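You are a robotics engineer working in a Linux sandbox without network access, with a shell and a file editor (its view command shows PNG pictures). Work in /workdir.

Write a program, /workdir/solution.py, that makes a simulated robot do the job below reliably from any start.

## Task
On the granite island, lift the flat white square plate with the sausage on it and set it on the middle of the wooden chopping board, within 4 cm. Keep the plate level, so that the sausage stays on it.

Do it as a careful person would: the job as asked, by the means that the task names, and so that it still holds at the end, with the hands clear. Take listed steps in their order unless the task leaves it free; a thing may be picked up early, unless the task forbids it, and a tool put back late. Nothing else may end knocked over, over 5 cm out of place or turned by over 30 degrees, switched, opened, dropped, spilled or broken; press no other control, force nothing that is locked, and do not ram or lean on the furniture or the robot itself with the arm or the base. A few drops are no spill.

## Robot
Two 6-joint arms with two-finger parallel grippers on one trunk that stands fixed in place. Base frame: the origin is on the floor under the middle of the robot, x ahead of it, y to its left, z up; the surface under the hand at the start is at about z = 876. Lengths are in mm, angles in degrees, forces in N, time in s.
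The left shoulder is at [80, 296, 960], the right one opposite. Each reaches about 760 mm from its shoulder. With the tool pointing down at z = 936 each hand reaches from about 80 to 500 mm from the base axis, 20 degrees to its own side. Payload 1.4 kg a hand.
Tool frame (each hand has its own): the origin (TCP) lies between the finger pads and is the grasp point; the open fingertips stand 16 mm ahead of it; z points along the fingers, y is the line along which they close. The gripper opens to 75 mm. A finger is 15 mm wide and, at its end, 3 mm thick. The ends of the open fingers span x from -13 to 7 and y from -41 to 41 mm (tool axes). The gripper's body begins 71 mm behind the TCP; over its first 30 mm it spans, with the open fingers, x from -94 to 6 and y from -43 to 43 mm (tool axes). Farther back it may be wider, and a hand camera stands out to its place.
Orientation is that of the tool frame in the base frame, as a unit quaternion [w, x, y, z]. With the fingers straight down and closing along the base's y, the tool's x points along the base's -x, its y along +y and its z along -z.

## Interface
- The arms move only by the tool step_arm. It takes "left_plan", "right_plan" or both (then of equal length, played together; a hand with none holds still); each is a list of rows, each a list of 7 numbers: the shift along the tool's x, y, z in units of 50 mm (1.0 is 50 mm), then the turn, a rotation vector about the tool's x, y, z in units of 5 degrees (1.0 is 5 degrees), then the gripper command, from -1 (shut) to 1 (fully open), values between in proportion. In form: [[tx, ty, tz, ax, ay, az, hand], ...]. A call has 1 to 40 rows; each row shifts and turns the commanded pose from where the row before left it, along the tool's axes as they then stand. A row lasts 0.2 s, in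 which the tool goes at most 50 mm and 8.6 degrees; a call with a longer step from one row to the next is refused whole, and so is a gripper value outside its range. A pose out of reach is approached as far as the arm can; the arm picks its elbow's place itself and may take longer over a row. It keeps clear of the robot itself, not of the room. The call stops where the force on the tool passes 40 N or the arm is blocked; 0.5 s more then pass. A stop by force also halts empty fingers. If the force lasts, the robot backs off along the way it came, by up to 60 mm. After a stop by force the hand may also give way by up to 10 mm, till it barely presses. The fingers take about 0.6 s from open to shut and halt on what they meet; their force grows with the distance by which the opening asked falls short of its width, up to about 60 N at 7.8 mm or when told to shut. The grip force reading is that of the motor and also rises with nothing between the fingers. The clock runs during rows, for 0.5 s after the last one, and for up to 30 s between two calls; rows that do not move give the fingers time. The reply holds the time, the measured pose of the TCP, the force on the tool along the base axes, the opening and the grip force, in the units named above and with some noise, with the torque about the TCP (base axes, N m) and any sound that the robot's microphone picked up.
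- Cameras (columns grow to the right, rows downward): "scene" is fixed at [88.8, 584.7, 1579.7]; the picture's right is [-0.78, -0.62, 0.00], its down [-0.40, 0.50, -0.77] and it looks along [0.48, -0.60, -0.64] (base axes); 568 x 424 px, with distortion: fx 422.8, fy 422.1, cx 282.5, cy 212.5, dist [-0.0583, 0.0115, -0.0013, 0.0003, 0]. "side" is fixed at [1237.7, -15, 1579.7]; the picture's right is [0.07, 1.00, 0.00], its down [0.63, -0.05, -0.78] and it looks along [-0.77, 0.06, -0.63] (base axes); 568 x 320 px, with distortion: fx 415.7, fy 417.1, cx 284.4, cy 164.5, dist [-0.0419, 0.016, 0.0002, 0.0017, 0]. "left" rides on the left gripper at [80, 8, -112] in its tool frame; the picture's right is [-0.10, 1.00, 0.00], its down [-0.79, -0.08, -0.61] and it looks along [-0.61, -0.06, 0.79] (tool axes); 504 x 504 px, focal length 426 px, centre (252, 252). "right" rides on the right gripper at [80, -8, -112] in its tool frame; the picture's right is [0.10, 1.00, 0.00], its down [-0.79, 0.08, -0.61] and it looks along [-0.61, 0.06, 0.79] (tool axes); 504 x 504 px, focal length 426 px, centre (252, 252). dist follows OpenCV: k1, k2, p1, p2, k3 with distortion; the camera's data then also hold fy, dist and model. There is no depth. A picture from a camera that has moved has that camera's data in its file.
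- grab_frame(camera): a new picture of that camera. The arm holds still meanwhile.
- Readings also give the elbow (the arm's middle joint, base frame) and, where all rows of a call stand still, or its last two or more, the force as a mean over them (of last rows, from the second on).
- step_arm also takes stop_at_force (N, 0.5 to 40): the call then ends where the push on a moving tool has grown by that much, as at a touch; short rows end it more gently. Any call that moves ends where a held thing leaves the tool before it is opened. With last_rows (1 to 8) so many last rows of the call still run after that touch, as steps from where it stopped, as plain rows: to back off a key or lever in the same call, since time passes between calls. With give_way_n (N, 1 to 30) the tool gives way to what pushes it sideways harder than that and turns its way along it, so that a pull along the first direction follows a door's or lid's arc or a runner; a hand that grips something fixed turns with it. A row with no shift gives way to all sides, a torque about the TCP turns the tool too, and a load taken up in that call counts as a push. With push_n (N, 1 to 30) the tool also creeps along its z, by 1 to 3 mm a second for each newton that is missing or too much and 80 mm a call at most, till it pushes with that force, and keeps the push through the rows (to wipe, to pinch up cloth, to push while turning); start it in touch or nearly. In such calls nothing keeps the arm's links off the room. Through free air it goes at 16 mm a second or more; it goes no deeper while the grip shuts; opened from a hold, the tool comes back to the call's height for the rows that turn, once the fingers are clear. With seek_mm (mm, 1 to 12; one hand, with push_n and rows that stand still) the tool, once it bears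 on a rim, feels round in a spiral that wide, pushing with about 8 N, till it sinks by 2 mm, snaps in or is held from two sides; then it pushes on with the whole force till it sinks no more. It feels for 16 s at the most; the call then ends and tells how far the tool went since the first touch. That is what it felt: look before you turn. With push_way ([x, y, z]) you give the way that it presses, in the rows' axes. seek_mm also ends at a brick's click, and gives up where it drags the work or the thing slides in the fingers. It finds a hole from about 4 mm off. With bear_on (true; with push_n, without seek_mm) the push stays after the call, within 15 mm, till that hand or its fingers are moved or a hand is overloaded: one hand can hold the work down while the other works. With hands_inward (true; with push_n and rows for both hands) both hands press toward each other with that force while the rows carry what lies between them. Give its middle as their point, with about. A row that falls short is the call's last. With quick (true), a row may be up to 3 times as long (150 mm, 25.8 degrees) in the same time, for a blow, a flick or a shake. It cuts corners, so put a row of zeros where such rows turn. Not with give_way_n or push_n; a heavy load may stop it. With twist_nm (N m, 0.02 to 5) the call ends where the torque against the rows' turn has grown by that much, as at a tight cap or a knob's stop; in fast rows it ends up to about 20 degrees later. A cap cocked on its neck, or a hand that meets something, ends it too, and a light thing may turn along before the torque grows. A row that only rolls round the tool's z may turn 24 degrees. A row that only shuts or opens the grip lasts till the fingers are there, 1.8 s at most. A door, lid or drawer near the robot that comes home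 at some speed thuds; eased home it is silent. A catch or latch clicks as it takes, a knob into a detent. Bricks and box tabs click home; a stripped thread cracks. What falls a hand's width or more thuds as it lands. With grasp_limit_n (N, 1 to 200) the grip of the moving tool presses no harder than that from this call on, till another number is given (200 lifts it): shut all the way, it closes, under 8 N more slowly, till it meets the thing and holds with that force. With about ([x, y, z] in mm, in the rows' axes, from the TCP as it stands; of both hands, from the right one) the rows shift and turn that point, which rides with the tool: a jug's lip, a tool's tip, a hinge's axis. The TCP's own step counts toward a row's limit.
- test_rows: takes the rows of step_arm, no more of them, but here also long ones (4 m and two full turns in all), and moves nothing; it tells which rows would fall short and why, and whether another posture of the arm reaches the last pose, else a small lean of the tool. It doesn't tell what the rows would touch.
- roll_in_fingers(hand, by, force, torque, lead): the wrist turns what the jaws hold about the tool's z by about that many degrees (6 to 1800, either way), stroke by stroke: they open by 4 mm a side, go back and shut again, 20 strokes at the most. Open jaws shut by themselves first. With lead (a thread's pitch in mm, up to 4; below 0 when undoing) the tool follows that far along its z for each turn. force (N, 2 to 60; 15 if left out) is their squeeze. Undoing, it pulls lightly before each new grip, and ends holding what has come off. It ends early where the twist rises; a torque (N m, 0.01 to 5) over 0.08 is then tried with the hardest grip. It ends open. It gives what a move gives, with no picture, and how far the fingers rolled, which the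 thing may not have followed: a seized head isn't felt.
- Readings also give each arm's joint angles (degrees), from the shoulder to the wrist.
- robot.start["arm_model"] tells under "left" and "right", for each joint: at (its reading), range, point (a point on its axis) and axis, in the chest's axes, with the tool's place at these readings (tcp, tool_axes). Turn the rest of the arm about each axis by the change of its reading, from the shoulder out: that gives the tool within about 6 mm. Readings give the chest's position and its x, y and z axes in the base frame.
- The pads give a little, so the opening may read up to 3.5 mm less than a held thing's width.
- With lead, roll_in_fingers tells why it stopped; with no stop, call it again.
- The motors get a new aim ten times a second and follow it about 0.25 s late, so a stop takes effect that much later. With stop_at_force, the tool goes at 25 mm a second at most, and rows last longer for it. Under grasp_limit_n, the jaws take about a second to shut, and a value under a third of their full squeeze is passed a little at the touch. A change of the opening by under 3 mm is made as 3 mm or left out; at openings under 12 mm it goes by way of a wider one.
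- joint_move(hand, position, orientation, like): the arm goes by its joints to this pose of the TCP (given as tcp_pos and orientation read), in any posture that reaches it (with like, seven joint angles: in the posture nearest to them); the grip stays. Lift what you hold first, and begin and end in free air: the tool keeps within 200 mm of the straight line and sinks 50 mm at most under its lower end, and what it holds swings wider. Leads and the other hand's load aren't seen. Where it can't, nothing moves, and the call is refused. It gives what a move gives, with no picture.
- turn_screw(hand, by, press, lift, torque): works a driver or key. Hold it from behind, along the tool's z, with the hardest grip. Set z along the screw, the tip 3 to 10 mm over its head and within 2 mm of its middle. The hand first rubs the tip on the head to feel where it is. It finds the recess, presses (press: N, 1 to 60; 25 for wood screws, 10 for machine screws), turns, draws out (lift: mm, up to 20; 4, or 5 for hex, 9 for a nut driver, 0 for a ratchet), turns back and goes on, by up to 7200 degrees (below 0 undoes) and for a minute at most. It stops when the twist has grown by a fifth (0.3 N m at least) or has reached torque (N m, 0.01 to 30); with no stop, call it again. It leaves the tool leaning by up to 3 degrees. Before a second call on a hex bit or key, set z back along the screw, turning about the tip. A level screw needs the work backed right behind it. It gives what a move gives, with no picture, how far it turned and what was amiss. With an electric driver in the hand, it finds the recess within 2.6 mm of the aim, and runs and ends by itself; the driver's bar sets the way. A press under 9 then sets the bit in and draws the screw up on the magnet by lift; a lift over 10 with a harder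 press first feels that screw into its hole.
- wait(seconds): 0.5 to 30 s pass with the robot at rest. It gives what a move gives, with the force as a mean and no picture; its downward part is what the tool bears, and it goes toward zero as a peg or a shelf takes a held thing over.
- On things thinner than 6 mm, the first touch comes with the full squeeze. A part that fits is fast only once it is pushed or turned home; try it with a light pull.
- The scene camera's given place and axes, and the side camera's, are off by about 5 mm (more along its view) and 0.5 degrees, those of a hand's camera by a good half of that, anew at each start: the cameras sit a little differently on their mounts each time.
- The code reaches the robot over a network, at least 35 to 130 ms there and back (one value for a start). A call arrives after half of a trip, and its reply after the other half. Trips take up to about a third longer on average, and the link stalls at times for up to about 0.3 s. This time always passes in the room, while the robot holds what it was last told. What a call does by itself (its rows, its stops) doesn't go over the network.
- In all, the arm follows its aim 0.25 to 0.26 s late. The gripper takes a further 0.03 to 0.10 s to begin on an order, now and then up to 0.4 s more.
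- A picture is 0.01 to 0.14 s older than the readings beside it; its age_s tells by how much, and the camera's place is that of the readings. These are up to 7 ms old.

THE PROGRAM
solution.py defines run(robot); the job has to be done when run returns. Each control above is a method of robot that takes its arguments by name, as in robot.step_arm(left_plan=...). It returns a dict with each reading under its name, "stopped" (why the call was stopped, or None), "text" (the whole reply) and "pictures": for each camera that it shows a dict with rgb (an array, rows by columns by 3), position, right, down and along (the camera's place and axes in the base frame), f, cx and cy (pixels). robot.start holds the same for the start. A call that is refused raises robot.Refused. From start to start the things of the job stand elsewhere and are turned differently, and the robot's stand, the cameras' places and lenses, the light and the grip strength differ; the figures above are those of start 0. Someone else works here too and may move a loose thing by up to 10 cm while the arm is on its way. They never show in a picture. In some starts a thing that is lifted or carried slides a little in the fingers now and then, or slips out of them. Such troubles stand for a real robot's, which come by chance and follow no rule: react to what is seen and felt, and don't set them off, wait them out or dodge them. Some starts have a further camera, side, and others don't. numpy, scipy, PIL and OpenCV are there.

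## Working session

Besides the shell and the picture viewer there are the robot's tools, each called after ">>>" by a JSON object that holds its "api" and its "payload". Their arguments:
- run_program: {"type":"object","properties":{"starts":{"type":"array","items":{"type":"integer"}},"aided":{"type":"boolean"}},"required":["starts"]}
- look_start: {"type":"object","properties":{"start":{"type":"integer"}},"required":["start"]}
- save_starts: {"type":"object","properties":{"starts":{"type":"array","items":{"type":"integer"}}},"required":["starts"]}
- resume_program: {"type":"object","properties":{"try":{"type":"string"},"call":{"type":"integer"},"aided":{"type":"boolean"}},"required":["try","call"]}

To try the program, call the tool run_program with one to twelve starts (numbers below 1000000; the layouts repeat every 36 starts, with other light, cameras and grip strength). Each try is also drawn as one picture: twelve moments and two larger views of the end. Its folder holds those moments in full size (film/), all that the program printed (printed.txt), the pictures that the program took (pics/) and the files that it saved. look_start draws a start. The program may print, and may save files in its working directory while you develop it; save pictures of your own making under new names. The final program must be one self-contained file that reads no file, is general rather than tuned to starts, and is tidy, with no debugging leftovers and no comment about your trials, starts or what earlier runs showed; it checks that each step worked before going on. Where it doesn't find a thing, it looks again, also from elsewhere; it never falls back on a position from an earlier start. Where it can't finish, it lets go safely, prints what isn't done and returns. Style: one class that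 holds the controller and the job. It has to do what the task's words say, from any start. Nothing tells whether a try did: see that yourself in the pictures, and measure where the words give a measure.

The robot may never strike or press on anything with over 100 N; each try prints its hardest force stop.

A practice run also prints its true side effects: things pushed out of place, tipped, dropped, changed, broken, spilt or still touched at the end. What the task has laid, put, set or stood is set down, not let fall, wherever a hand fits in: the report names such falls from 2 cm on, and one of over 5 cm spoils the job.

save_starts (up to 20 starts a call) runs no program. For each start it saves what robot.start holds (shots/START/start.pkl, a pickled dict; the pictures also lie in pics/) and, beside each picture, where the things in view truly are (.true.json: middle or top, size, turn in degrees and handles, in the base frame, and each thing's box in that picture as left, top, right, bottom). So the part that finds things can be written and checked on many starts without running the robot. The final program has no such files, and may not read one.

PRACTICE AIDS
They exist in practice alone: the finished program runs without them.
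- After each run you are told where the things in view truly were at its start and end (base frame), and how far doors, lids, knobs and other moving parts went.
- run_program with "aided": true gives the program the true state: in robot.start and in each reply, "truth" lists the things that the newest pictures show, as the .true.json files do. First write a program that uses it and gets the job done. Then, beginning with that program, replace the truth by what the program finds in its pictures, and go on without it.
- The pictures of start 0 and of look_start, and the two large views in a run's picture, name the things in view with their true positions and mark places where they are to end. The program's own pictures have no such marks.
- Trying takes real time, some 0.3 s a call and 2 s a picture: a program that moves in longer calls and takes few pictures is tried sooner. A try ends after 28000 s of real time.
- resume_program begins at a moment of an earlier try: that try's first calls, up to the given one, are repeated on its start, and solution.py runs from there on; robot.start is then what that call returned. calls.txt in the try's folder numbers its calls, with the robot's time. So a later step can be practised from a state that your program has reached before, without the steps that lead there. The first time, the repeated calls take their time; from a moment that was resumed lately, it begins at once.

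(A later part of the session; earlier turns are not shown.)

View /workdir/runs/048_start50404/film.png

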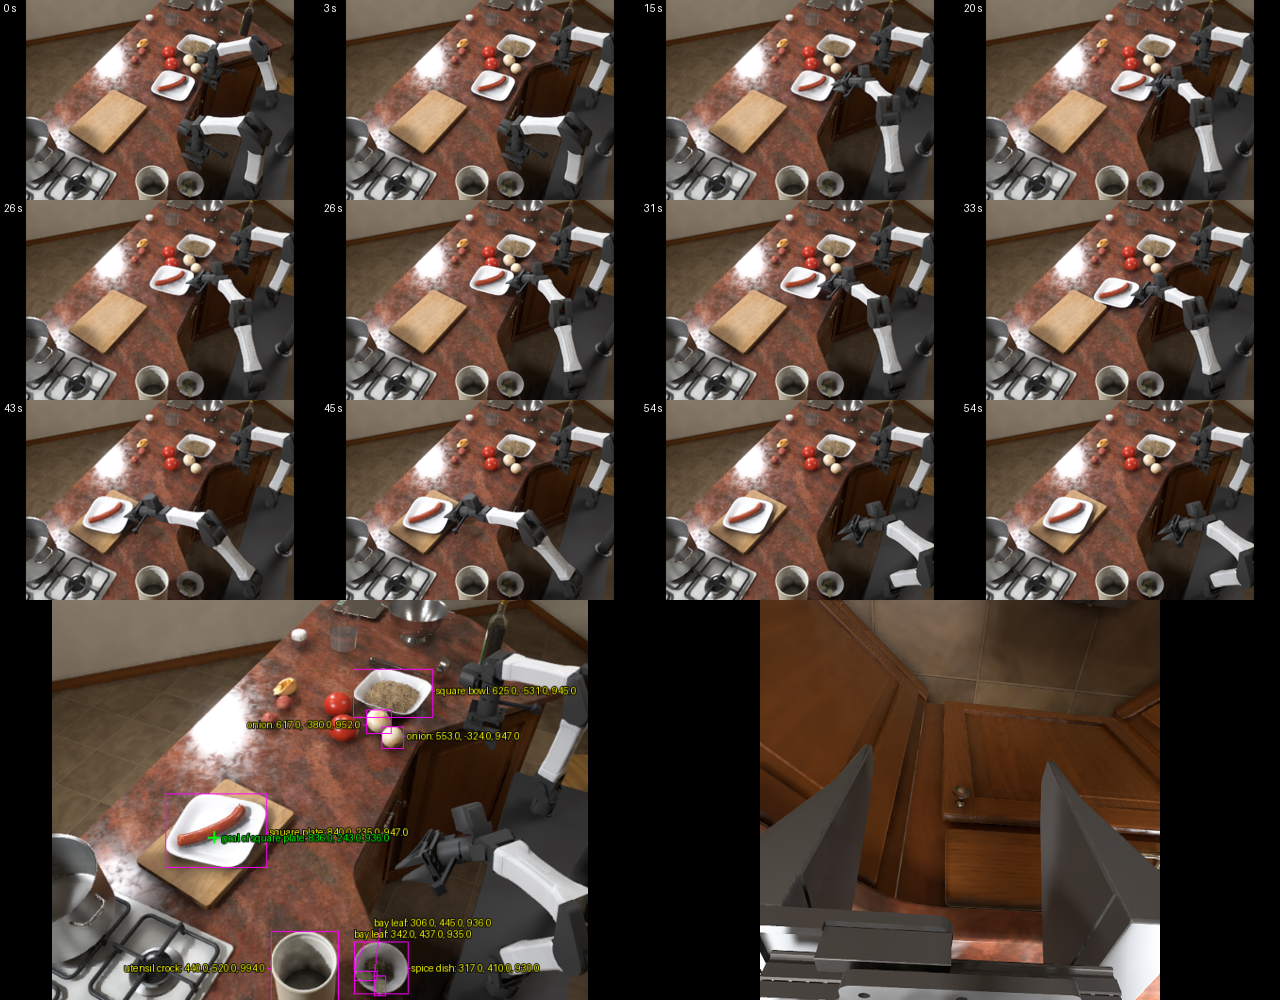

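View /workdir/runs/048_start64808/film.png

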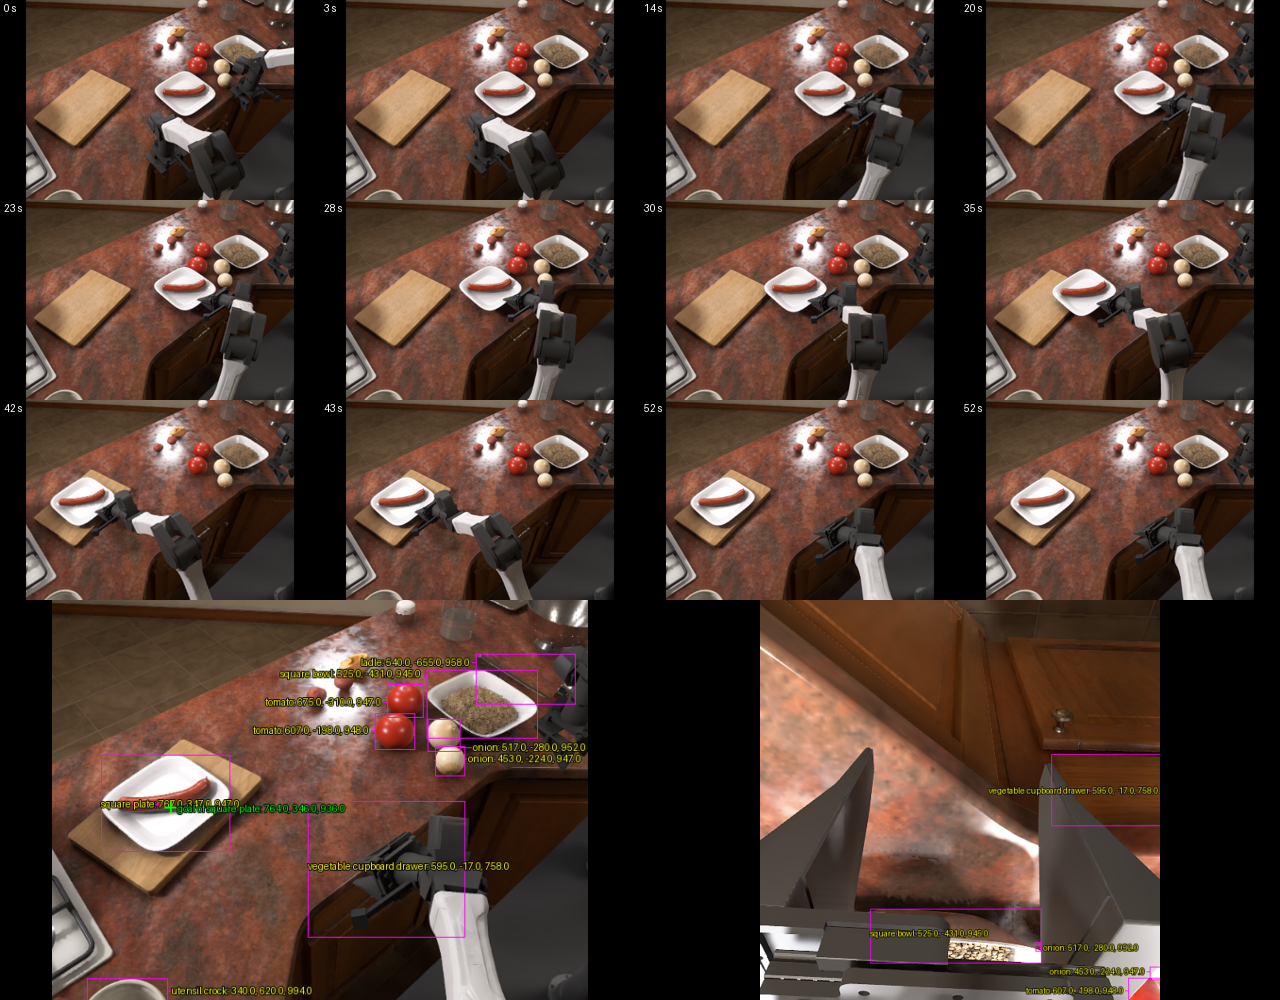

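```bash
cd /workdir && cmp main.py solution.py && wc solution.py && ls runs | tail -14
```

```text
  733  4744 38576 solution.py
046_start60
047_start56
048_start36000
048_start39601
048_start43202
048_start46803
048_start50404
048_start54005
048_start57606
048_start61207
048_start64808
048_start68409
048_start72010
048_start75611
```

>>> {"api": "run_program", "payload": {"starts": [79212,82813,86414,90015,93616,97217,100818,104419,108020,111621,115222,118823], "aided": false}}

```text
start 79212: the program ran to its end; ended at 48 s after 52 calls; force stops 0; side effects: sausage tipped; picture: runs/049_start79212/film.png
truly, at the start (base frame, mm): square plate middle [528.0, 13.0, 925.0], turned 90.0 degrees; board top [610.0, 332.0, 936.0], turned 96.0 degrees; onion middle [453.0, -174.0, 947.0], turned 109.0 degrees; onion middle [517.0, -230.0, 952.0], turned 89.0 degrees; square bowl middle [525.0, -381.0, 945.0], turned 84.0 degrees; spice dish middle [217.0, 560.0, 930.0], turned 90.0 degrees; bay leaf middle [242.0, 587.0, 935.0], turned 48.0 degrees; wooden board middle [610.0, 332.0, 925.0], turned 96.0 degrees; bay leaf middle [206.0, 595.0, 936.0], turned 108.0 degrees; tomato middle [607.0, -148.0, 948.0]; smoked sausage middle [526.0, 12.0, 934.0]; tomato middle [675.0, -260.0, 947.0]; utensil crock middle [340.0, 670.0, 994.0], turned 90.0 degrees; vegetable cupboard drawer middle [595.0, 33.0, 758.0], slid to 0.0 (shut 0.0, open 370.0)
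truly, at the end (base frame, mm): square plate middle [625.0, 324.0, 947.0], turned 91.0 degrees; board top [610.0, 332.0, 936.0], turned 96.0 degrees; square bowl middle [525.0, -381.0, 945.0], turned 84.0 degrees; onion middle [453.0, -174.0, 947.0], turned 109.0 degrees; onion middle [517.0, -230.0, 952.0], turned 89.0 degrees; wooden board middle [610.0, 332.0, 925.0], turned 96.0 degrees; smoked sausage middle [652.0, 329.0, 957.0]; spice dish middle [217.0, 560.0, 930.0], turned 90.0 degrees; bay leaf middle [242.0, 587.0, 935.0], turned 48.0 degrees; vegetable cupboard drawer middle [595.0, 33.0, 758.0], slid to 0.0 (shut 0.0, open 370.0); bay leaf middle [206.0, 595.0, 936.0], turned 108.0 degrees; tomato middle [607.0, -148.0, 948.0]; tomato middle [675.0, -260.0, 947.0]
truly, parts that move: vegetable cupboard drawer slides from 0 (shut) to 370 (open) mm: 0 at the start, 0 to 0 on the way, 0 at the end
Done: the plate stands 17 mm from the board's middle.

start 82813: the program ran to its end; ended at 45 s after 48 calls; force stops 0; side effects: none; picture: runs/049_start82813/film.png
truly, at the start (base frame, mm): square plate middle [528.0, -37.0, 925.0], turned 90.0 degrees; board top [666.0, 285.0, 936.0], turned -6.0 degrees; onion middle [453.0, -224.0, 947.0], turned 109.0 degrees; onion middle [517.0, -280.0, 952.0], turned 89.0 degrees; spice dish middle [217.0, 510.0, 930.0], turned 90.0 degrees; bay leaf middle [242.0, 537.0, 935.0], turned 48.0 degrees; square bowl middle [525.0, -431.0, 945.0], turned 84.0 degrees; smoked sausage middle [526.0, -38.0, 934.0]; bay leaf middle [206.0, 545.0, 936.0], turned 108.0 degrees; tomato middle [607.0, -198.0, 948.0]; wooden board middle [666.0, 285.0, 925.0], turned -6.0 degrees; utensil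 crock middle [340.0, 620.0, 994.0], turned 90.0 degrees; tomato middle [675.0, -310.0, 947.0]; vegetable cupboard drawer middle [595.0, -17.0, 758.0], slid to 0.0 (shut 0.0, open 370.0); ladle middle [540.0, -655.0, 958.0], turned -178.0 degrees
truly, at the end (base frame, mm): square plate middle [668.0, 286.0, 947.0], turned 93.0 degrees; board top [666.0, 285.0, 936.0], turned -6.0 degrees; onion middle [453.0, -224.0, 947.0], turned 109.0 degrees; square bowl middle [525.0, -431.0, 945.0], turned 84.0 degrees; onion middle [517.0, -280.0, 952.0], turned 89.0 degrees; ladle middle [540.0, -655.0, 958.0], turned -178.0 degrees; spice dish middle [217.0, 510.0, 930.0], turned 90.0 degrees; smoked sausage middle [666.0, 284.0, 956.0]; wooden board middle [666.0, 285.0, 925.0], turned -6.0 degrees; bay leaf middle [242.0, 537.0, 935.0], turned 48.0 degrees; bay leaf middle [206.0, 545.0, 936.0], turned 108.0 degrees; olive oil bottle middle [270.0, -800.0, 1058.0], turned 100.0 degrees; tomato middle [607.0, -198.0, 948.0]; utensil crock middle [340.0, 620.0, 994.0], turned 90.0 degrees; vegetable cupboard drawer middle [595.0, -17.0, 758.0], slid to 0.0 (shut 0.0, open 370.0); tomato middle [675.0, -310.0, 947.0]
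truly, parts that move: vegetable cupboard drawer slides from 0 (shut) to 370 (open) mm: 0 at the start, 0 to 0 on the way, 0 at the end
Done: the plate stands 2 mm from the board's middle.

start 86414: the program ran to its end; ended at 43 s after 51 calls; force stops 0; side effects: none; picture: runs/049_start86414/film.png
truly, at the start (base frame, mm): square plate middle [528.0, -37.0, 925.0], turned 90.0 degrees; board top [544.0, 321.0, 936.0], turned 155.0 degrees; spice dish middle [217.0, 510.0, 930.0], turned 90.0 degrees; bay leaf middle [242.0, 537.0, 935.0], turned 48.0 degrees; bay leaf middle [206.0, 545.0, 936.0], turned 108.0 degrees; onion middle [453.0, -224.0, 947.0], turned 109.0 degrees; utensil crock middle [340.0, 620.0, 994.0], turned 90.0 degrees; onion middle [517.0, -280.0, 952.0], turned 89.0 degrees; square bowl middle [525.0, -431.0, 945.0], turned 84.0 degrees; smoked sausage middle [526.0, -38.0, 934.0]; tomato middle [607.0, -198.0, 948.0]; wooden board middle [544.0, 321.0, 925.0], turned 155.0 degrees; tomato middle [675.0, -310.0, 947.0]; vegetable cupboard drawer middle [595.0, -17.0, 758.0], slid to 0.0 (shut 0.0, open 370.0); ladle middle [540.0, -655.0, 958.0], turned -178.0 degrees
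truly, at the end (base frame, mm): square plate middle [558.0, 331.0, 947.0], turned 100.0 degrees; board top [544.0, 321.0, 936.0], turned 155.0 degrees; onion middle [453.0, -224.0, 947.0], turned 109.0 degrees; wooden board middle [544.0, 321.0, 925.0], turned 155.0 degrees; square bowl middle [525.0, -431.0, 945.0], turned 84.0 degrees; smoked sausage middle [556.0, 329.0, 956.0]; onion middle [517.0, -280.0, 952.0], turned 89.0 degrees; ladle middle [540.0, -655.0, 958.0], turned -178.0 degrees; spice dish middle [217.0, 510.0, 930.0], turned 90.0 degrees; bay leaf middle [242.0, 537.0, 935.0], turned 48.0 degrees; bay leaf middle [206.0, 545.0, 936.0], turned 108.0 degrees; olive oil bottle middle [270.0, -800.0, 1058.0], turned 100.0 degrees; tomato middle [607.0, -198.0, 948.0]; utensil crock middle [340.0, 620.0, 994.0], turned 90.0 degrees; tomato middle [675.0, -310.0, 947.0]; lid middle [270.0, -800.0, 1195.0], turned 100.0 degrees
truly, parts that move: vegetable cupboard drawer slides from 0 (shut) to 370 (open) mm: 0 at the start, 0 to 0 on the way, 0 at the end
Done: the plate stands 15 mm from the board's middle.

start 90015: the program ran to its end; ended at 48 s after 49 calls; force stops 0; side effects: none; picture: runs/049_start90015/film.png
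truly, at the start (base frame, mm): square plate middle [528.0, -37.0, 925.0], turned 90.0 degrees; board top [591.0, 319.0, 936.0], turned -93.0 degrees; onion middle [453.0, -224.0, 947.0], turned 109.0 degrees; onion middle [517.0, -280.0, 952.0], turned 89.0 degrees; spice dish middle [217.0, 510.0, 930.0], turned 90.0 degrees; square bowl middle [525.0, -431.0, 945.0], turned 84.0 degrees; bay leaf middle [242.0, 537.0, 935.0], turned 48.0 degrees; wooden board middle [591.0, 319.0, 925.0], turned -93.0 degrees; smoked sausage middle [526.0, -38.0, 934.0]; bay leaf middle [206.0, 545.0, 936.0], turned 108.0 degrees; tomato middle [607.0, -198.0, 948.0]; utensil crock middle [340.0, 620.0, 994.0], turned 90.0 degrees; tomato middle [675.0, -310.0, 947.0]; vegetable cupboard drawer middle [595.0, -17.0, 758.0], slid to 0.0 (shut 0.0, open 370.0)
truly, at the end (base frame, mm): square plate middle [593.0, 322.0, 947.0], turned 101.0 degrees; board top [591.0, 319.0, 936.0], turned -93.0 degrees; onion middle [453.0, -224.0, 947.0], turned 109.0 degrees; square bowl middle [525.0, -431.0, 945.0], turned 84.0 degrees; onion middle [517.0, -280.0, 952.0], turned 89.0 degrees; smoked sausage middle [591.0, 321.0, 956.0]; wooden board middle [591.0, 319.0, 925.0], turned -93.0 degrees; ladle middle [540.0, -655.0, 958.0], turned -178.0 degrees; spice dish middle [217.0, 510.0, 930.0], turned 90.0 degrees; bay leaf middle [242.0, 537.0, 935.0], turned 48.0 degrees; bay leaf middle [206.0, 545.0, 936.0], turned 108.0 degrees; olive oil bottle middle [270.0, -800.0, 1058.0], turned 100.0 degrees; tomato middle [607.0, -198.0, 948.0]; utensil crock middle [340.0, 620.0, 994.0], turned 90.0 degrees; tomato middle [675.0, -310.0, 947.0]; vegetable cupboard drawer middle [595.0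, -17.0, 758.0], slid to 0.0 (shut 0.0, open 370.0)
truly, parts that move: vegetable cupboard drawer slides from 0 (shut) to 370 (open) mm: 0 at the start, 0 to 0 on the way, 0 at the end
Done: the plate stands 4 mm from the board's middle.

start 93616: the program ran to its end; ended at 45 s after 48 calls; force stops 0; side effects: none; picture: runs/049_start93616/film.png
truly, at the start (base frame, mm): square plate middle [528.0, -37.0, 925.0], turned 90.0 degrees; board top [746.0, 304.0, 936.0], turned 19.0 degrees; onion middle [453.0, -224.0, 947.0], turned 109.0 degrees; onion middle [517.0, -280.0, 952.0], turned 89.0 degrees; spice dish middle [217.0, 510.0, 930.0], turned 90.0 degrees; square bowl middle [525.0, -431.0, 945.0], turned 84.0 degrees; smoked sausage middle [526.0, -38.0, 934.0]; bay leaf middle [206.0, 545.0, 936.0], turned 108.0 degrees; tomato middle [607.0, -198.0, 948.0]; tomato middle [675.0, -310.0, 947.0]; utensil crock middle [340.0, 620.0, 994.0], turned 90.0 degrees; vegetable cupboard drawer middle [595.0, -17.0, 758.0], slid to 0.0 (shut 0.0, open 370.0); ladle middle [540.0, -655.0, 958.0], turned -178.0 degrees
truly, at the end (base frame, mm): square plate middle [748.0, 302.0, 947.0], turned 94.0 degrees; board top [746.0, 304.0, 936.0], turned 19.0 degrees; onion middle [453.0, -224.0, 947.0], turned 109.0 degrees; square bowl middle [525.0, -431.0, 945.0], turned 84.0 degrees; onion middle [517.0, -280.0, 952.0], turned 89.0 degrees; ladle middle [540.0, -655.0, 958.0], turned -178.0 degrees; spice dish middle [217.0, 510.0, 930.0], turned 90.0 degrees; bay leaf middle [242.0, 537.0, 935.0], turned 48.0 degrees; bay leaf middle [206.0, 545.0, 936.0], turned 108.0 degrees; olive oil bottle middle [270.0, -800.0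, 1058.0], turned 100.0 degrees; tomato middle [607.0, -198.0, 948.0]; utensil crock middle [340.0, 620.0, 994.0], turned 90.0 degrees; tomato middle [675.0, -310.0, 947.0]; vegetable cupboard drawer middle [595.0, -17.0, 758.0], slid to 0.0 (shut 0.0, open 370.0); smoked sausage middle [745.0, 300.0, 956.0]; lid middle [270.0, -800.0, 1195.0], turned 100.0 degrees
truly, parts that move: vegetable cupboard drawer slides from 0 (shut) to 370 (open) mm: 0 at the start, 0 to 0 on the way, 0 at the end
Done: the plate stands 3 mm from the board's middle.

start 97217: the program ran to its end; ended at 53 s after 52 calls; force stops 0; side effects: none; picture: runs/049_start97217/film.png
truly, at the start (base frame, mm): square plate middle [528.0, -37.0, 925.0], turned 90.0 degrees; board top [772.0, 366.0, 936.0], turned -24.0 degrees; onion middle [453.0, -224.0, 947.0], turned 109.0 degrees; onion middle [517.0, -280.0, 952.0], turned 89.0 degrees; spice dish middle [217.0, 510.0, 930.0], turned 90.0 degrees; square bowl middle [525.0, -431.0, 945.0], turned 84.0 degrees; smoked sausage middle [526.0, -38.0, 934.0]; tomato middle [607.0, -198.0, 948.0]; bay leaf middle [206.0, 545.0, 936.0], turned 108.0 degrees; tomato middle [675.0, -310.0, 947.0]; utensil crock middle [340.0, 620.0, 994.0], turned 90.0 degrees; vegetable cupboard drawer middle [595.0, -17.0, 758.0], slid to 0.0 (shut 0.0, open 370.0); ladle middle [540.0, -655.0, 958.0], turned -178.0 degrees
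truly, at the end (base frame, mm): square plate middle [773.0, 371.0, 947.0], turned 100.0 degrees; board top [772.0, 366.0, 936.0], turned -24.0 degrees; onion middle [453.0, -224.0, 947.0], turned 109.0 degrees; square bowl middle [525.0, -431.0, 945.0], turned 84.0 degrees; onion middle [517.0, -280.0, 952.0], turned 89.0 degrees; ladle middle [540.0, -655.0, 958.0], turned -178.0 degrees; spice dish middle [217.0, 510.0, 930.0], turned 90.0 degrees; bay leaf middle [206.0, 545.0, 936.0], turned 108.0 degrees; olive oil bottle middle [270.0, -800.0, 1058.0], turned 100.0 degrees; tomato middle [607.0, -198.0, 948.0]; utensil crock middle [340.0, 620.0, 994.0], turned 90.0 degrees; tomato middle [675.0, -310.0, 947.0]; vegetable cupboard drawer middle [595.0, -17.0, 758.0], slid to 0.0 (shut 0.0, open 370.0)
truly, parts that move: vegetable cupboard drawer slides from 0 (shut) to 370 (open) mm: 0 at the start, 0 to 0 on the way, 0 at the end
Done: the plate stands 5 mm from the board's middle.

start 100818: the program ran to its end; ended at 48 s after 50 calls; force stops 0; side effects: none; picture: runs/049_start100818/film.png
truly, at the start (base frame, mm): square plate middle [528.0, -87.0, 925.0], turned 90.0 degrees; board top [668.0, 209.0, 936.0], turned 169.0 degrees; bay leaf middle [242.0, 487.0, 935.0], turned 48.0 degrees; bay leaf middle [206.0, 495.0, 936.0], turned 108.0 degrees; spice dish middle [217.0, 460.0, 930.0], turned 90.0 degrees; utensil crock middle [340.0, 570.0, 994.0], turned 90.0 degrees; onion middle [453.0, -274.0, 947.0], turned 109.0 degrees; onion middle [517.0, -330.0, 952.0], turned 89.0 degrees; square bowl middle [525.0, -481.0, 945.0], turned 84.0 degrees; smoked sausage middle [526.0, -88.0, 934.0]; tomato middle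 [607.0, -248.0, 948.0]; tomato middle [675.0, -360.0, 947.0]; vegetable cupboard drawer middle [595.0, -67.0, 758.0], slid to 0.0 (shut 0.0, open 370.0); wooden spoon middle [440.0, 810.0, 922.0], turned 94.0 degrees; ladle middle [540.0, -705.0, 958.0], turned -178.0 degrees
truly, at the end (base frame, mm): square plate middle [677.0, 214.0, 947.0], turned 91.0 degrees; board top [668.0, 209.0, 936.0], turned 169.0 degrees; onion middle [453.0, -274.0, 947.0], turned 109.0 degrees; onion middle [517.0, -330.0, 952.0], turned 89.0 degrees; square bowl middle [525.0, -481.0, 945.0], turned 84.0 degrees; spice dish middle [217.0, 460.0, 930.0], turned 90.0 degrees; bay leaf middle [242.0, 487.0, 935.0], turned 48.0 degrees; bay leaf middle [206.0, 495.0, 936.0], turned 108.0 degrees; smoked sausage middle [674.0, 213.0, 956.0]; wooden board middle [668.0, 209.0, 925.0], turned 169.0 degrees; ladle middle [540.0, -705.0, 958.0], turned -178.0 degrees; utensil crock middle [340.0, 570.0, 994.0], turned 90.0 degrees; tomato middle [607.0, -248.0, 948.0]; tomato middle [675.0, -360.0, 947.0]
truly, parts that move: vegetable cupboard drawer slides from 0 (shut) to 370 (open) mm: 0 at the start, 0 to 0 on the way, 0 at the end
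Done: the plate stands 9 mm from the board's middle.

start 104419: the program ran to its end; ended at 47 s after 51 calls; force stops 0; side effects: none; picture: runs/049_start104419/film.png
truly, at the start (base frame, mm): square plate middle [528.0, -87.0, 925.0], turned 90.0 degrees; board top [687.0, 334.0, 936.0], turned 39.0 degrees; bay leaf middle [242.0, 487.0, 935.0], turned 48.0 degrees; bay leaf middle [206.0, 495.0, 936.0], turned 108.0 degrees; spice dish middle [217.0, 460.0, 930.0], turned 90.0 degrees; utensil crock middle [340.0, 570.0, 994.0], turned 90.0 degrees; onion middle [453.0, -274.0, 947.0], turned 109.0 degrees; onion middle [517.0, -330.0, 952.0], turned 89.0 degrees; square bowl middle [525.0, -481.0, 945.0], turned 84.0 degrees; smoked sausage middle [526.0, -88.0, 934.0]; tomato middle [607.0, -248.0, 948.0]; tomato middle [675.0, -360.0, 947.0]; vegetable cupboard drawer middle [595.0, -67.0, 758.0], slid to 0.0 (shut 0.0, open 370.0); wooden spoon middle [440.0, 810.0, 922.0], turned 94.0 degrees; ladle middle [540.0, -705.0, 958.0], turned -178.0 degrees
truly, at the end (base frame, mm): square plate middle [681.0, 339.0, 947.0], turned 99.0 degrees; board top [687.0, 334.0, 936.0], turned 39.0 degrees; onion middle [453.0, -274.0, 947.0], turned 109.0 degrees; onion middle [517.0, -330.0, 952.0], turned 89.0 degrees; square bowl middle [525.0, -481.0, 945.0], turned 84.0 degrees; spice dish middle [217.0, 460.0, 930.0], turned 90.0 degrees; bay leaf middle [242.0, 487.0, 935.0], turned 48.0 degrees; bay leaf middle [206.0, 495.0, 936.0], turned 108.0 degrees; ladle middle [540.0, -705.0, 958.0], turned -178.0 degrees; utensil crock middle [340.0, 570.0, 994.0], turned 90.0 degrees; tomato middle [607.0, -248.0, 948.0];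 smoked sausage middle [679.0, 338.0, 956.0]; wooden board middle [687.0, 334.0, 925.0], turned 39.0 degrees; tomato middle [675.0, -360.0, 947.0]
truly, parts that move: vegetable cupboard drawer slides from 0 (shut) to 370 (open) mm: 0 at the start, 0 to 0 on the way, 0 at the end
Done: the plate stands 7 mm from the board's middle.

start 108020: the program ran to its end; ended at 49 s after 56 calls; force stops 0; side effects: none; picture: runs/049_start108020/film.png
truly, at the start (base frame, mm): square plate middle [528.0, -37.0, 925.0], turned 90.0 degrees; board top [698.0, 317.0, 936.0], turned 61.0 degrees; onion middle [453.0, -224.0, 947.0], turned 109.0 degrees; onion middle [517.0, -280.0, 952.0], turned 89.0 degrees; spice dish middle [217.0, 510.0, 930.0], turned 90.0 degrees; square bowl middle [525.0, -431.0, 945.0], turned 84.0 degrees; bay leaf middle [242.0, 537.0, 935.0], turned 48.0 degrees; smoked sausage middle [526.0, -38.0, 934.0]; bay leaf middle [206.0, 545.0, 936.0], turned 108.0 degrees; tomato middle [607.0, -198.0, 948.0]; utensil crock middle [340.0, 620.0, 994.0], turned 90.0 degrees; tomato middle [675.0, -310.0, 947.0]; vegetable cupboard drawer middle [595.0, -17.0, 758.0], slid to 0.0 (shut 0.0, open 370.0); wooden board middle [698.0, 317.0, 925.0], turned 61.0 degrees; ladle middle [540.0, -655.0, 958.0], turned -178.0 degrees
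truly, at the end (base frame, mm): square plate middle [701.0, 314.0, 947.0], turned 96.0 degrees; board top [698.0, 317.0, 936.0], turned 61.0 degrees; onion middle [453.0, -224.0, 947.0], turned 109.0 degrees; square bowl middle [525.0, -431.0, 945.0], turned 84.0 degrees; onion middle [517.0, -280.0, 952.0], turned 89.0 degrees; ladle middle [540.0, -655.0, 958.0], turned -178.0 degrees; spice dish middle [217.0, 510.0, 930.0], turned 90.0 degrees; bay leaf middle [242.0, 537.0, 935.0], turned 48.0 degrees; bay leaf middle [206.0, 545.0, 936.0], turned 108.0 degrees; smoked sausage middle [699.0, 313.0, 956.0]; wooden board middle [698.0, 317.0, 925.0], turned 61.0 degrees; olive oil bottle middle [270.0, -800.0, 1058.0], turned 100.0 degrees; tomato middle [607.0, -198.0, 948.0]; utensil crock middle [340.0, 620.0, 994.0], turned 90.0 degrees; vegetable cupboard drawer middle [595.0, -17.0, 758.0], slid to 0.0 (shut 0.0, open 370.0); tomato middle [675.0, -310.0, 947.0]
truly, parts that move: vegetable cupboard drawer slides from 0 (shut) to 370 (open) mm: 0 at the start, 0 to 0 on the way, 0 at the end
Done: the plate stands 8 mm from the board's middle.

start 111621: the program ran to its end; ended at 50 s after 56 calls; force stops 0; side effects: none; picture: runs/049_start111621/film.png
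truly, at the start (base frame, mm): square plate middle [528.0, 13.0, 925.0], turned 90.0 degrees; board top [668.0, 408.0, 936.0], turned 92.0 degrees; onion middle [453.0, -174.0, 947.0], turned 109.0 degrees; onion middle [517.0, -230.0, 952.0], turned 89.0 degrees; square bowl middle [525.0, -381.0, 945.0], turned 84.0 degrees; spice dish middle [217.0, 560.0, 930.0], turned 90.0 degrees; bay leaf middle [242.0, 587.0, 935.0], turned 48.0 degrees; bay leaf middle [206.0, 595.0, 936.0], turned 108.0 degrees; tomato middle [607.0, -148.0, 948.0]; smoked sausage middle [526.0, 12.0, 934.0]; wooden board middle [668.0, 408.0, 925.0], turned 92.0 degrees; tomato middle [675.0, -260.0, 947.0]; utensil crock middle [340.0, 670.0, 994.0], turned 90.0 degrees; ladle middle [540.0, -605.0, 958.0], turned -178.0 degrees; vegetable cupboard drawer middle [595.0, 33.0, 758.0], slid to 0.0 (shut 0.0, open 370.0)
truly, at the end (base frame, mm): square plate middle [668.0, 410.0, 947.0], turned 105.0 degrees; board top [668.0, 408.0, 936.0], turned 92.0 degrees; square bowl middle [525.0, -381.0, 945.0], turned 84.0 degrees; ladle middle [540.0, -605.0, 958.0], turned -178.0 degrees; onion middle [453.0, -174.0, 947.0], turned 109.0 degrees; onion middle [517.0, -230.0, 952.0], turned 89.0 degrees; olive oil bottle middle [270.0, -750.0, 1058.0], turned 100.0 degrees; spice dish middle [217.0, 560.0, 930.0], turned 90.0 degrees; smoked sausage middle [666.0, 408.0, 956.0]; bay leaf middle [242.0, 587.0, 935.0], turned 48.0 degrees; wooden board middle [668.0, 408.0, 925.0], turned 92.0 degrees; vegetable cupboard drawer middle [595.0, 33.0, 758.0], slid to 0.0 (shut 0.0, open 370.0); bay leaf middle [206.0, 595.0, 936.0], turned 108.0 degrees; tomato middle [607.0, -148.0, 948.0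]
truly, parts that move: vegetable cupboard drawer slides from 0 (shut) to 370 (open) mm: 0 at the start, 0 to 0 on the way, 0 at the end
Done: the plate stands 4 mm from the board's middle.

start 115222: the program ran to its end; ended at 46 s after 55 calls; force stops 0; side effects: none; picture: runs/049_start115222/film.png
truly, at the start (base frame, mm): square plate middle [528.0, -87.0, 925.0], turned 90.0 degrees; board top [587.0, 259.0, 936.0], turned 124.0 degrees; bay leaf middle [242.0, 487.0, 935.0], turned 48.0 degrees; spice dish middle [217.0, 460.0, 930.0], turned 90.0 degrees; bay leaf middle [206.0, 495.0, 936.0], turned 108.0 degrees; onion middle [453.0, -274.0, 947.0], turned 109.0 degrees; utensil crock middle [340.0, 570.0, 994.0], turned 90.0 degrees; onion middle [517.0, -330.0, 952.0], turned 89.0 degrees; square bowl middle [525.0, -481.0, 945.0], turned 84.0 degrees; tomato middle [607.0, -248.0, 948.0]; smoked sausage middle [526.0, -88.0, 934.0]; tomato middle [675.0, -360.0, 947.0]; vegetable cupboard drawer middle [595.0, -67.0, 758.0], slid to 0.0 (shut 0.0, open 370.0); wooden board middle [587.0, 259.0, 925.0], turned 124.0 degrees; wooden spoon middle [440.0, 810.0, 922.0], turned 94.0 degrees
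truly, at the end (base frame, mm): square plate middle [585.0, 257.0, 947.0], turned 93.0 degrees; board top [587.0, 259.0, 936.0], turned 124.0 degrees; onion middle [453.0, -274.0, 947.0], turned 109.0 degrees; smoked sausage middle [583.0, 256.0, 956.0]; wooden board middle [587.0, 259.0, 925.0], turned 124.0 degrees; onion middle [517.0, -330.0, 952.0], turned 89.0 degrees; square bowl middle [525.0, -481.0, 945.0], turned 84.0 degrees; spice dish middle [217.0, 460.0, 930.0], turned 90.0 degrees; bay leaf middle [242.0, 487.0, 935.0], turned 48.0 degrees; bay leaf middle [206.0, 495.0, 936.0], turned 108.0 degrees; utensil crock middle [340.0, 570.0, 994.0], turned 90.0 degrees; tomato middle [607.0, -248.0, 948.0]; tomato middle [675.0, -360.0, 947.0]
truly, parts that move: vegetable cupboard drawer slides from 0 (shut) to 370 (open) mm: 0 at the start, 0 to 0 on the way, 0 at the end
Done: the plate stands 4 mm from the board's middle.

start 118823: the program ran to its end; ended at 48 s after 54 calls; force stops 0; side effects: none; picture: runs/049_start118823/film.png
truly, at the start (base frame, mm): square plate middle [628.0, -137.0, 925.0], turned 90.0 degrees; board top [663.0, 215.0, 936.0], turned -70.0 degrees; onion middle [553.0, -324.0, 947.0], turned 109.0 degrees; spice dish middle [317.0, 410.0, 930.0], turned 90.0 degrees; bay leaf middle [342.0, 437.0, 935.0], turned 48.0 degrees; bay leaf middle [306.0, 445.0, 936.0], turned 108.0 degrees; onion middle [617.0, -380.0, 952.0], turned 89.0 degrees; smoked sausage middle [626.0, -138.0, 934.0]; tomato middle [707.0, -298.0, 948.0]; utensil crock middle [440.0, 520.0, 994.0], turned 90.0 degrees; square bowl middle [625.0, -531.0, 945.0], turned 84.0 degrees; wooden board middle [663.0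, 215.0, 925.0], turned -70.0 degrees; vegetable cupboard drawer middle [695.0, -117.0, 758.0], slid to 0.0 (shut 0.0, open 370.0); tomato middle [775.0, -410.0, 947.0]
truly, at the end (base frame, mm): square plate middle [664.0, 216.0, 947.0], turned 96.0 degrees; board top [663.0, 215.0, 936.0], turned -71.0 degrees; spice dish middle [317.0, 410.0, 930.0], turned 90.0 degrees; bay leaf middle [342.0, 437.0, 935.0], turned 48.0 degrees; bay leaf middle [306.0, 445.0, 936.0], turned 108.0 degrees; onion middle [553.0, -324.0, 947.0], turned 109.0 degrees; smoked sausage middle [662.0, 215.0, 956.0]; utensil crock middle [440.0, 520.0, 994.0], turned 90.0 degrees; wooden board middle [663.0, 215.0, 925.0], turned -71.0 degrees; onion middle [617.0, -380.0, 952.0], turned 89.0 degrees; square bowl middle [625.0, -531.0, 945.0], turned 84.0 degrees
truly, parts that move: vegetable cupboard drawer slides from 0 (shut) to 370 (open) mm: 0 at the start, 0 to 0 on the way, 0 at the end
Done: the plate stands 3 mm from the board's middle.
```

View /workdir/runs/049_start79212/film.png

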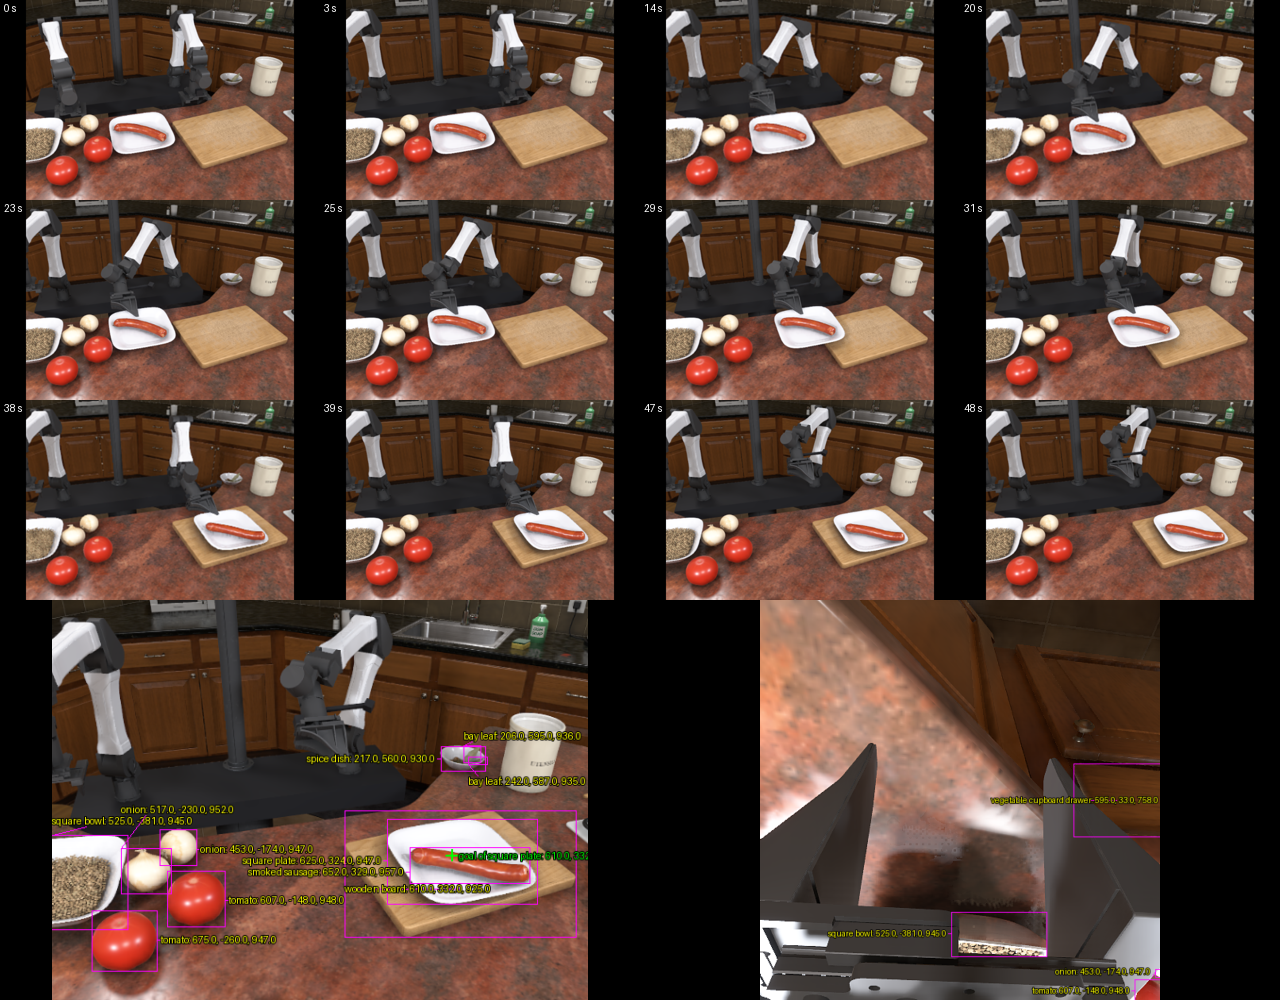

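```bash
cd /workdir && cat runs/049_start79212/calls.txt | cut -c1-220; ls runs/049_start79212 runs/049_start79212/pics | head -100; cat runs/049_start79212/printed.txt
```

```text
1 1.4 s step_arm
2 3.0 s step_arm
3 3.1 s grab_frame
4 3.6 s grab_frame
5 5.2 s step_arm
6 8.9 s step_arm
7 9.0 s test_rows
8 9.1 s test_rows
9 10.5 s step_arm
10 10.6 s grab_frame
11 10.8 s test_rows
12 12.6 s step_arm
13 12.8 s grab_frame
14 14.1 s step_arm
15 14.9 s step_arm
16 15.0 s grab_frame
17 16.7 s step_arm
18 17.7 s step_arm
19 17.8 s grab_frame
20 20.2 s step_arm
21 20.3 s grab_frame
22 22.6 s step_arm
23 22.7 s grab_frame
24 23.0 s grab_frame
25 23.2 s grab_frame
26 24.4 s step_arm
27 24.6 s grab_frame
28 24.9 s grab_frame
29 25.1 s grab_frame
30 26.7 s step_arm
31 26.8 s grab_frame
32 27.1 s grab_frame
33 27.4 s grab_frame
34 29.0 s step_arm
35 29.1 s grab_frame
36 29.4 s grab_frame
37 29.7 s grab_frame
38 31.3 s step_arm
39 31.4 s grab_frame
40 31.7 s grab_frame
41 32.0 s grab_frame
42 38.2 s step_arm
43 39.2 s step_arm
44 39.3 s grab_frame
45 39.6 s grab_frame
46 39.9 s grab_frame
47 42.2 s step_arm
48 44.0 s step_arm
49 45.4 s step_arm
50 47.0 s step_arm
51 47.1 s grab_frame
52 47.5 s grab_frame
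runs/049_start79212:
calls.txt
film
film.png
pics
printed.txt
solution.py

runs/049_start79212/pics:
000_left.json
000_left.png
000_right.json
000_right.png
000_scene.json
000_scene.png
000_side.json
000_side.png
003_scene.json
003_scene.png
004_side.json
004_side.png
011_left.json
011_left.png
014_left.json
014_left.png
018_left.json
018_left.png
021_left.json
021_left.png
024_left.json
024_left.png
026_scene.json
026_scene.png
027_side.json
027_side.png
028_left.json
028_left.png
030_scene.json
030_scene.png
031_side.json
031_side.png
032_left.json
032_left.png
034_scene.json
034_scene.png
035_side.json
035_side.png
036_left.json
036_left.png
038_scene.json
038_scene.png
039_side.json
039_side.png
040_left.json
040_left.png
042_scene.json
042_scene.png
043_side.json
043_side.png
044_left.json
044_left.png
048_scene.json
048_scene.png
049_side.json
049_side.png
050_left.json
050_left.png
056_scene.json
056_scene.png
057_side.json
057_side.png
Done: the plate stands 17 mm from the board's middle.
```

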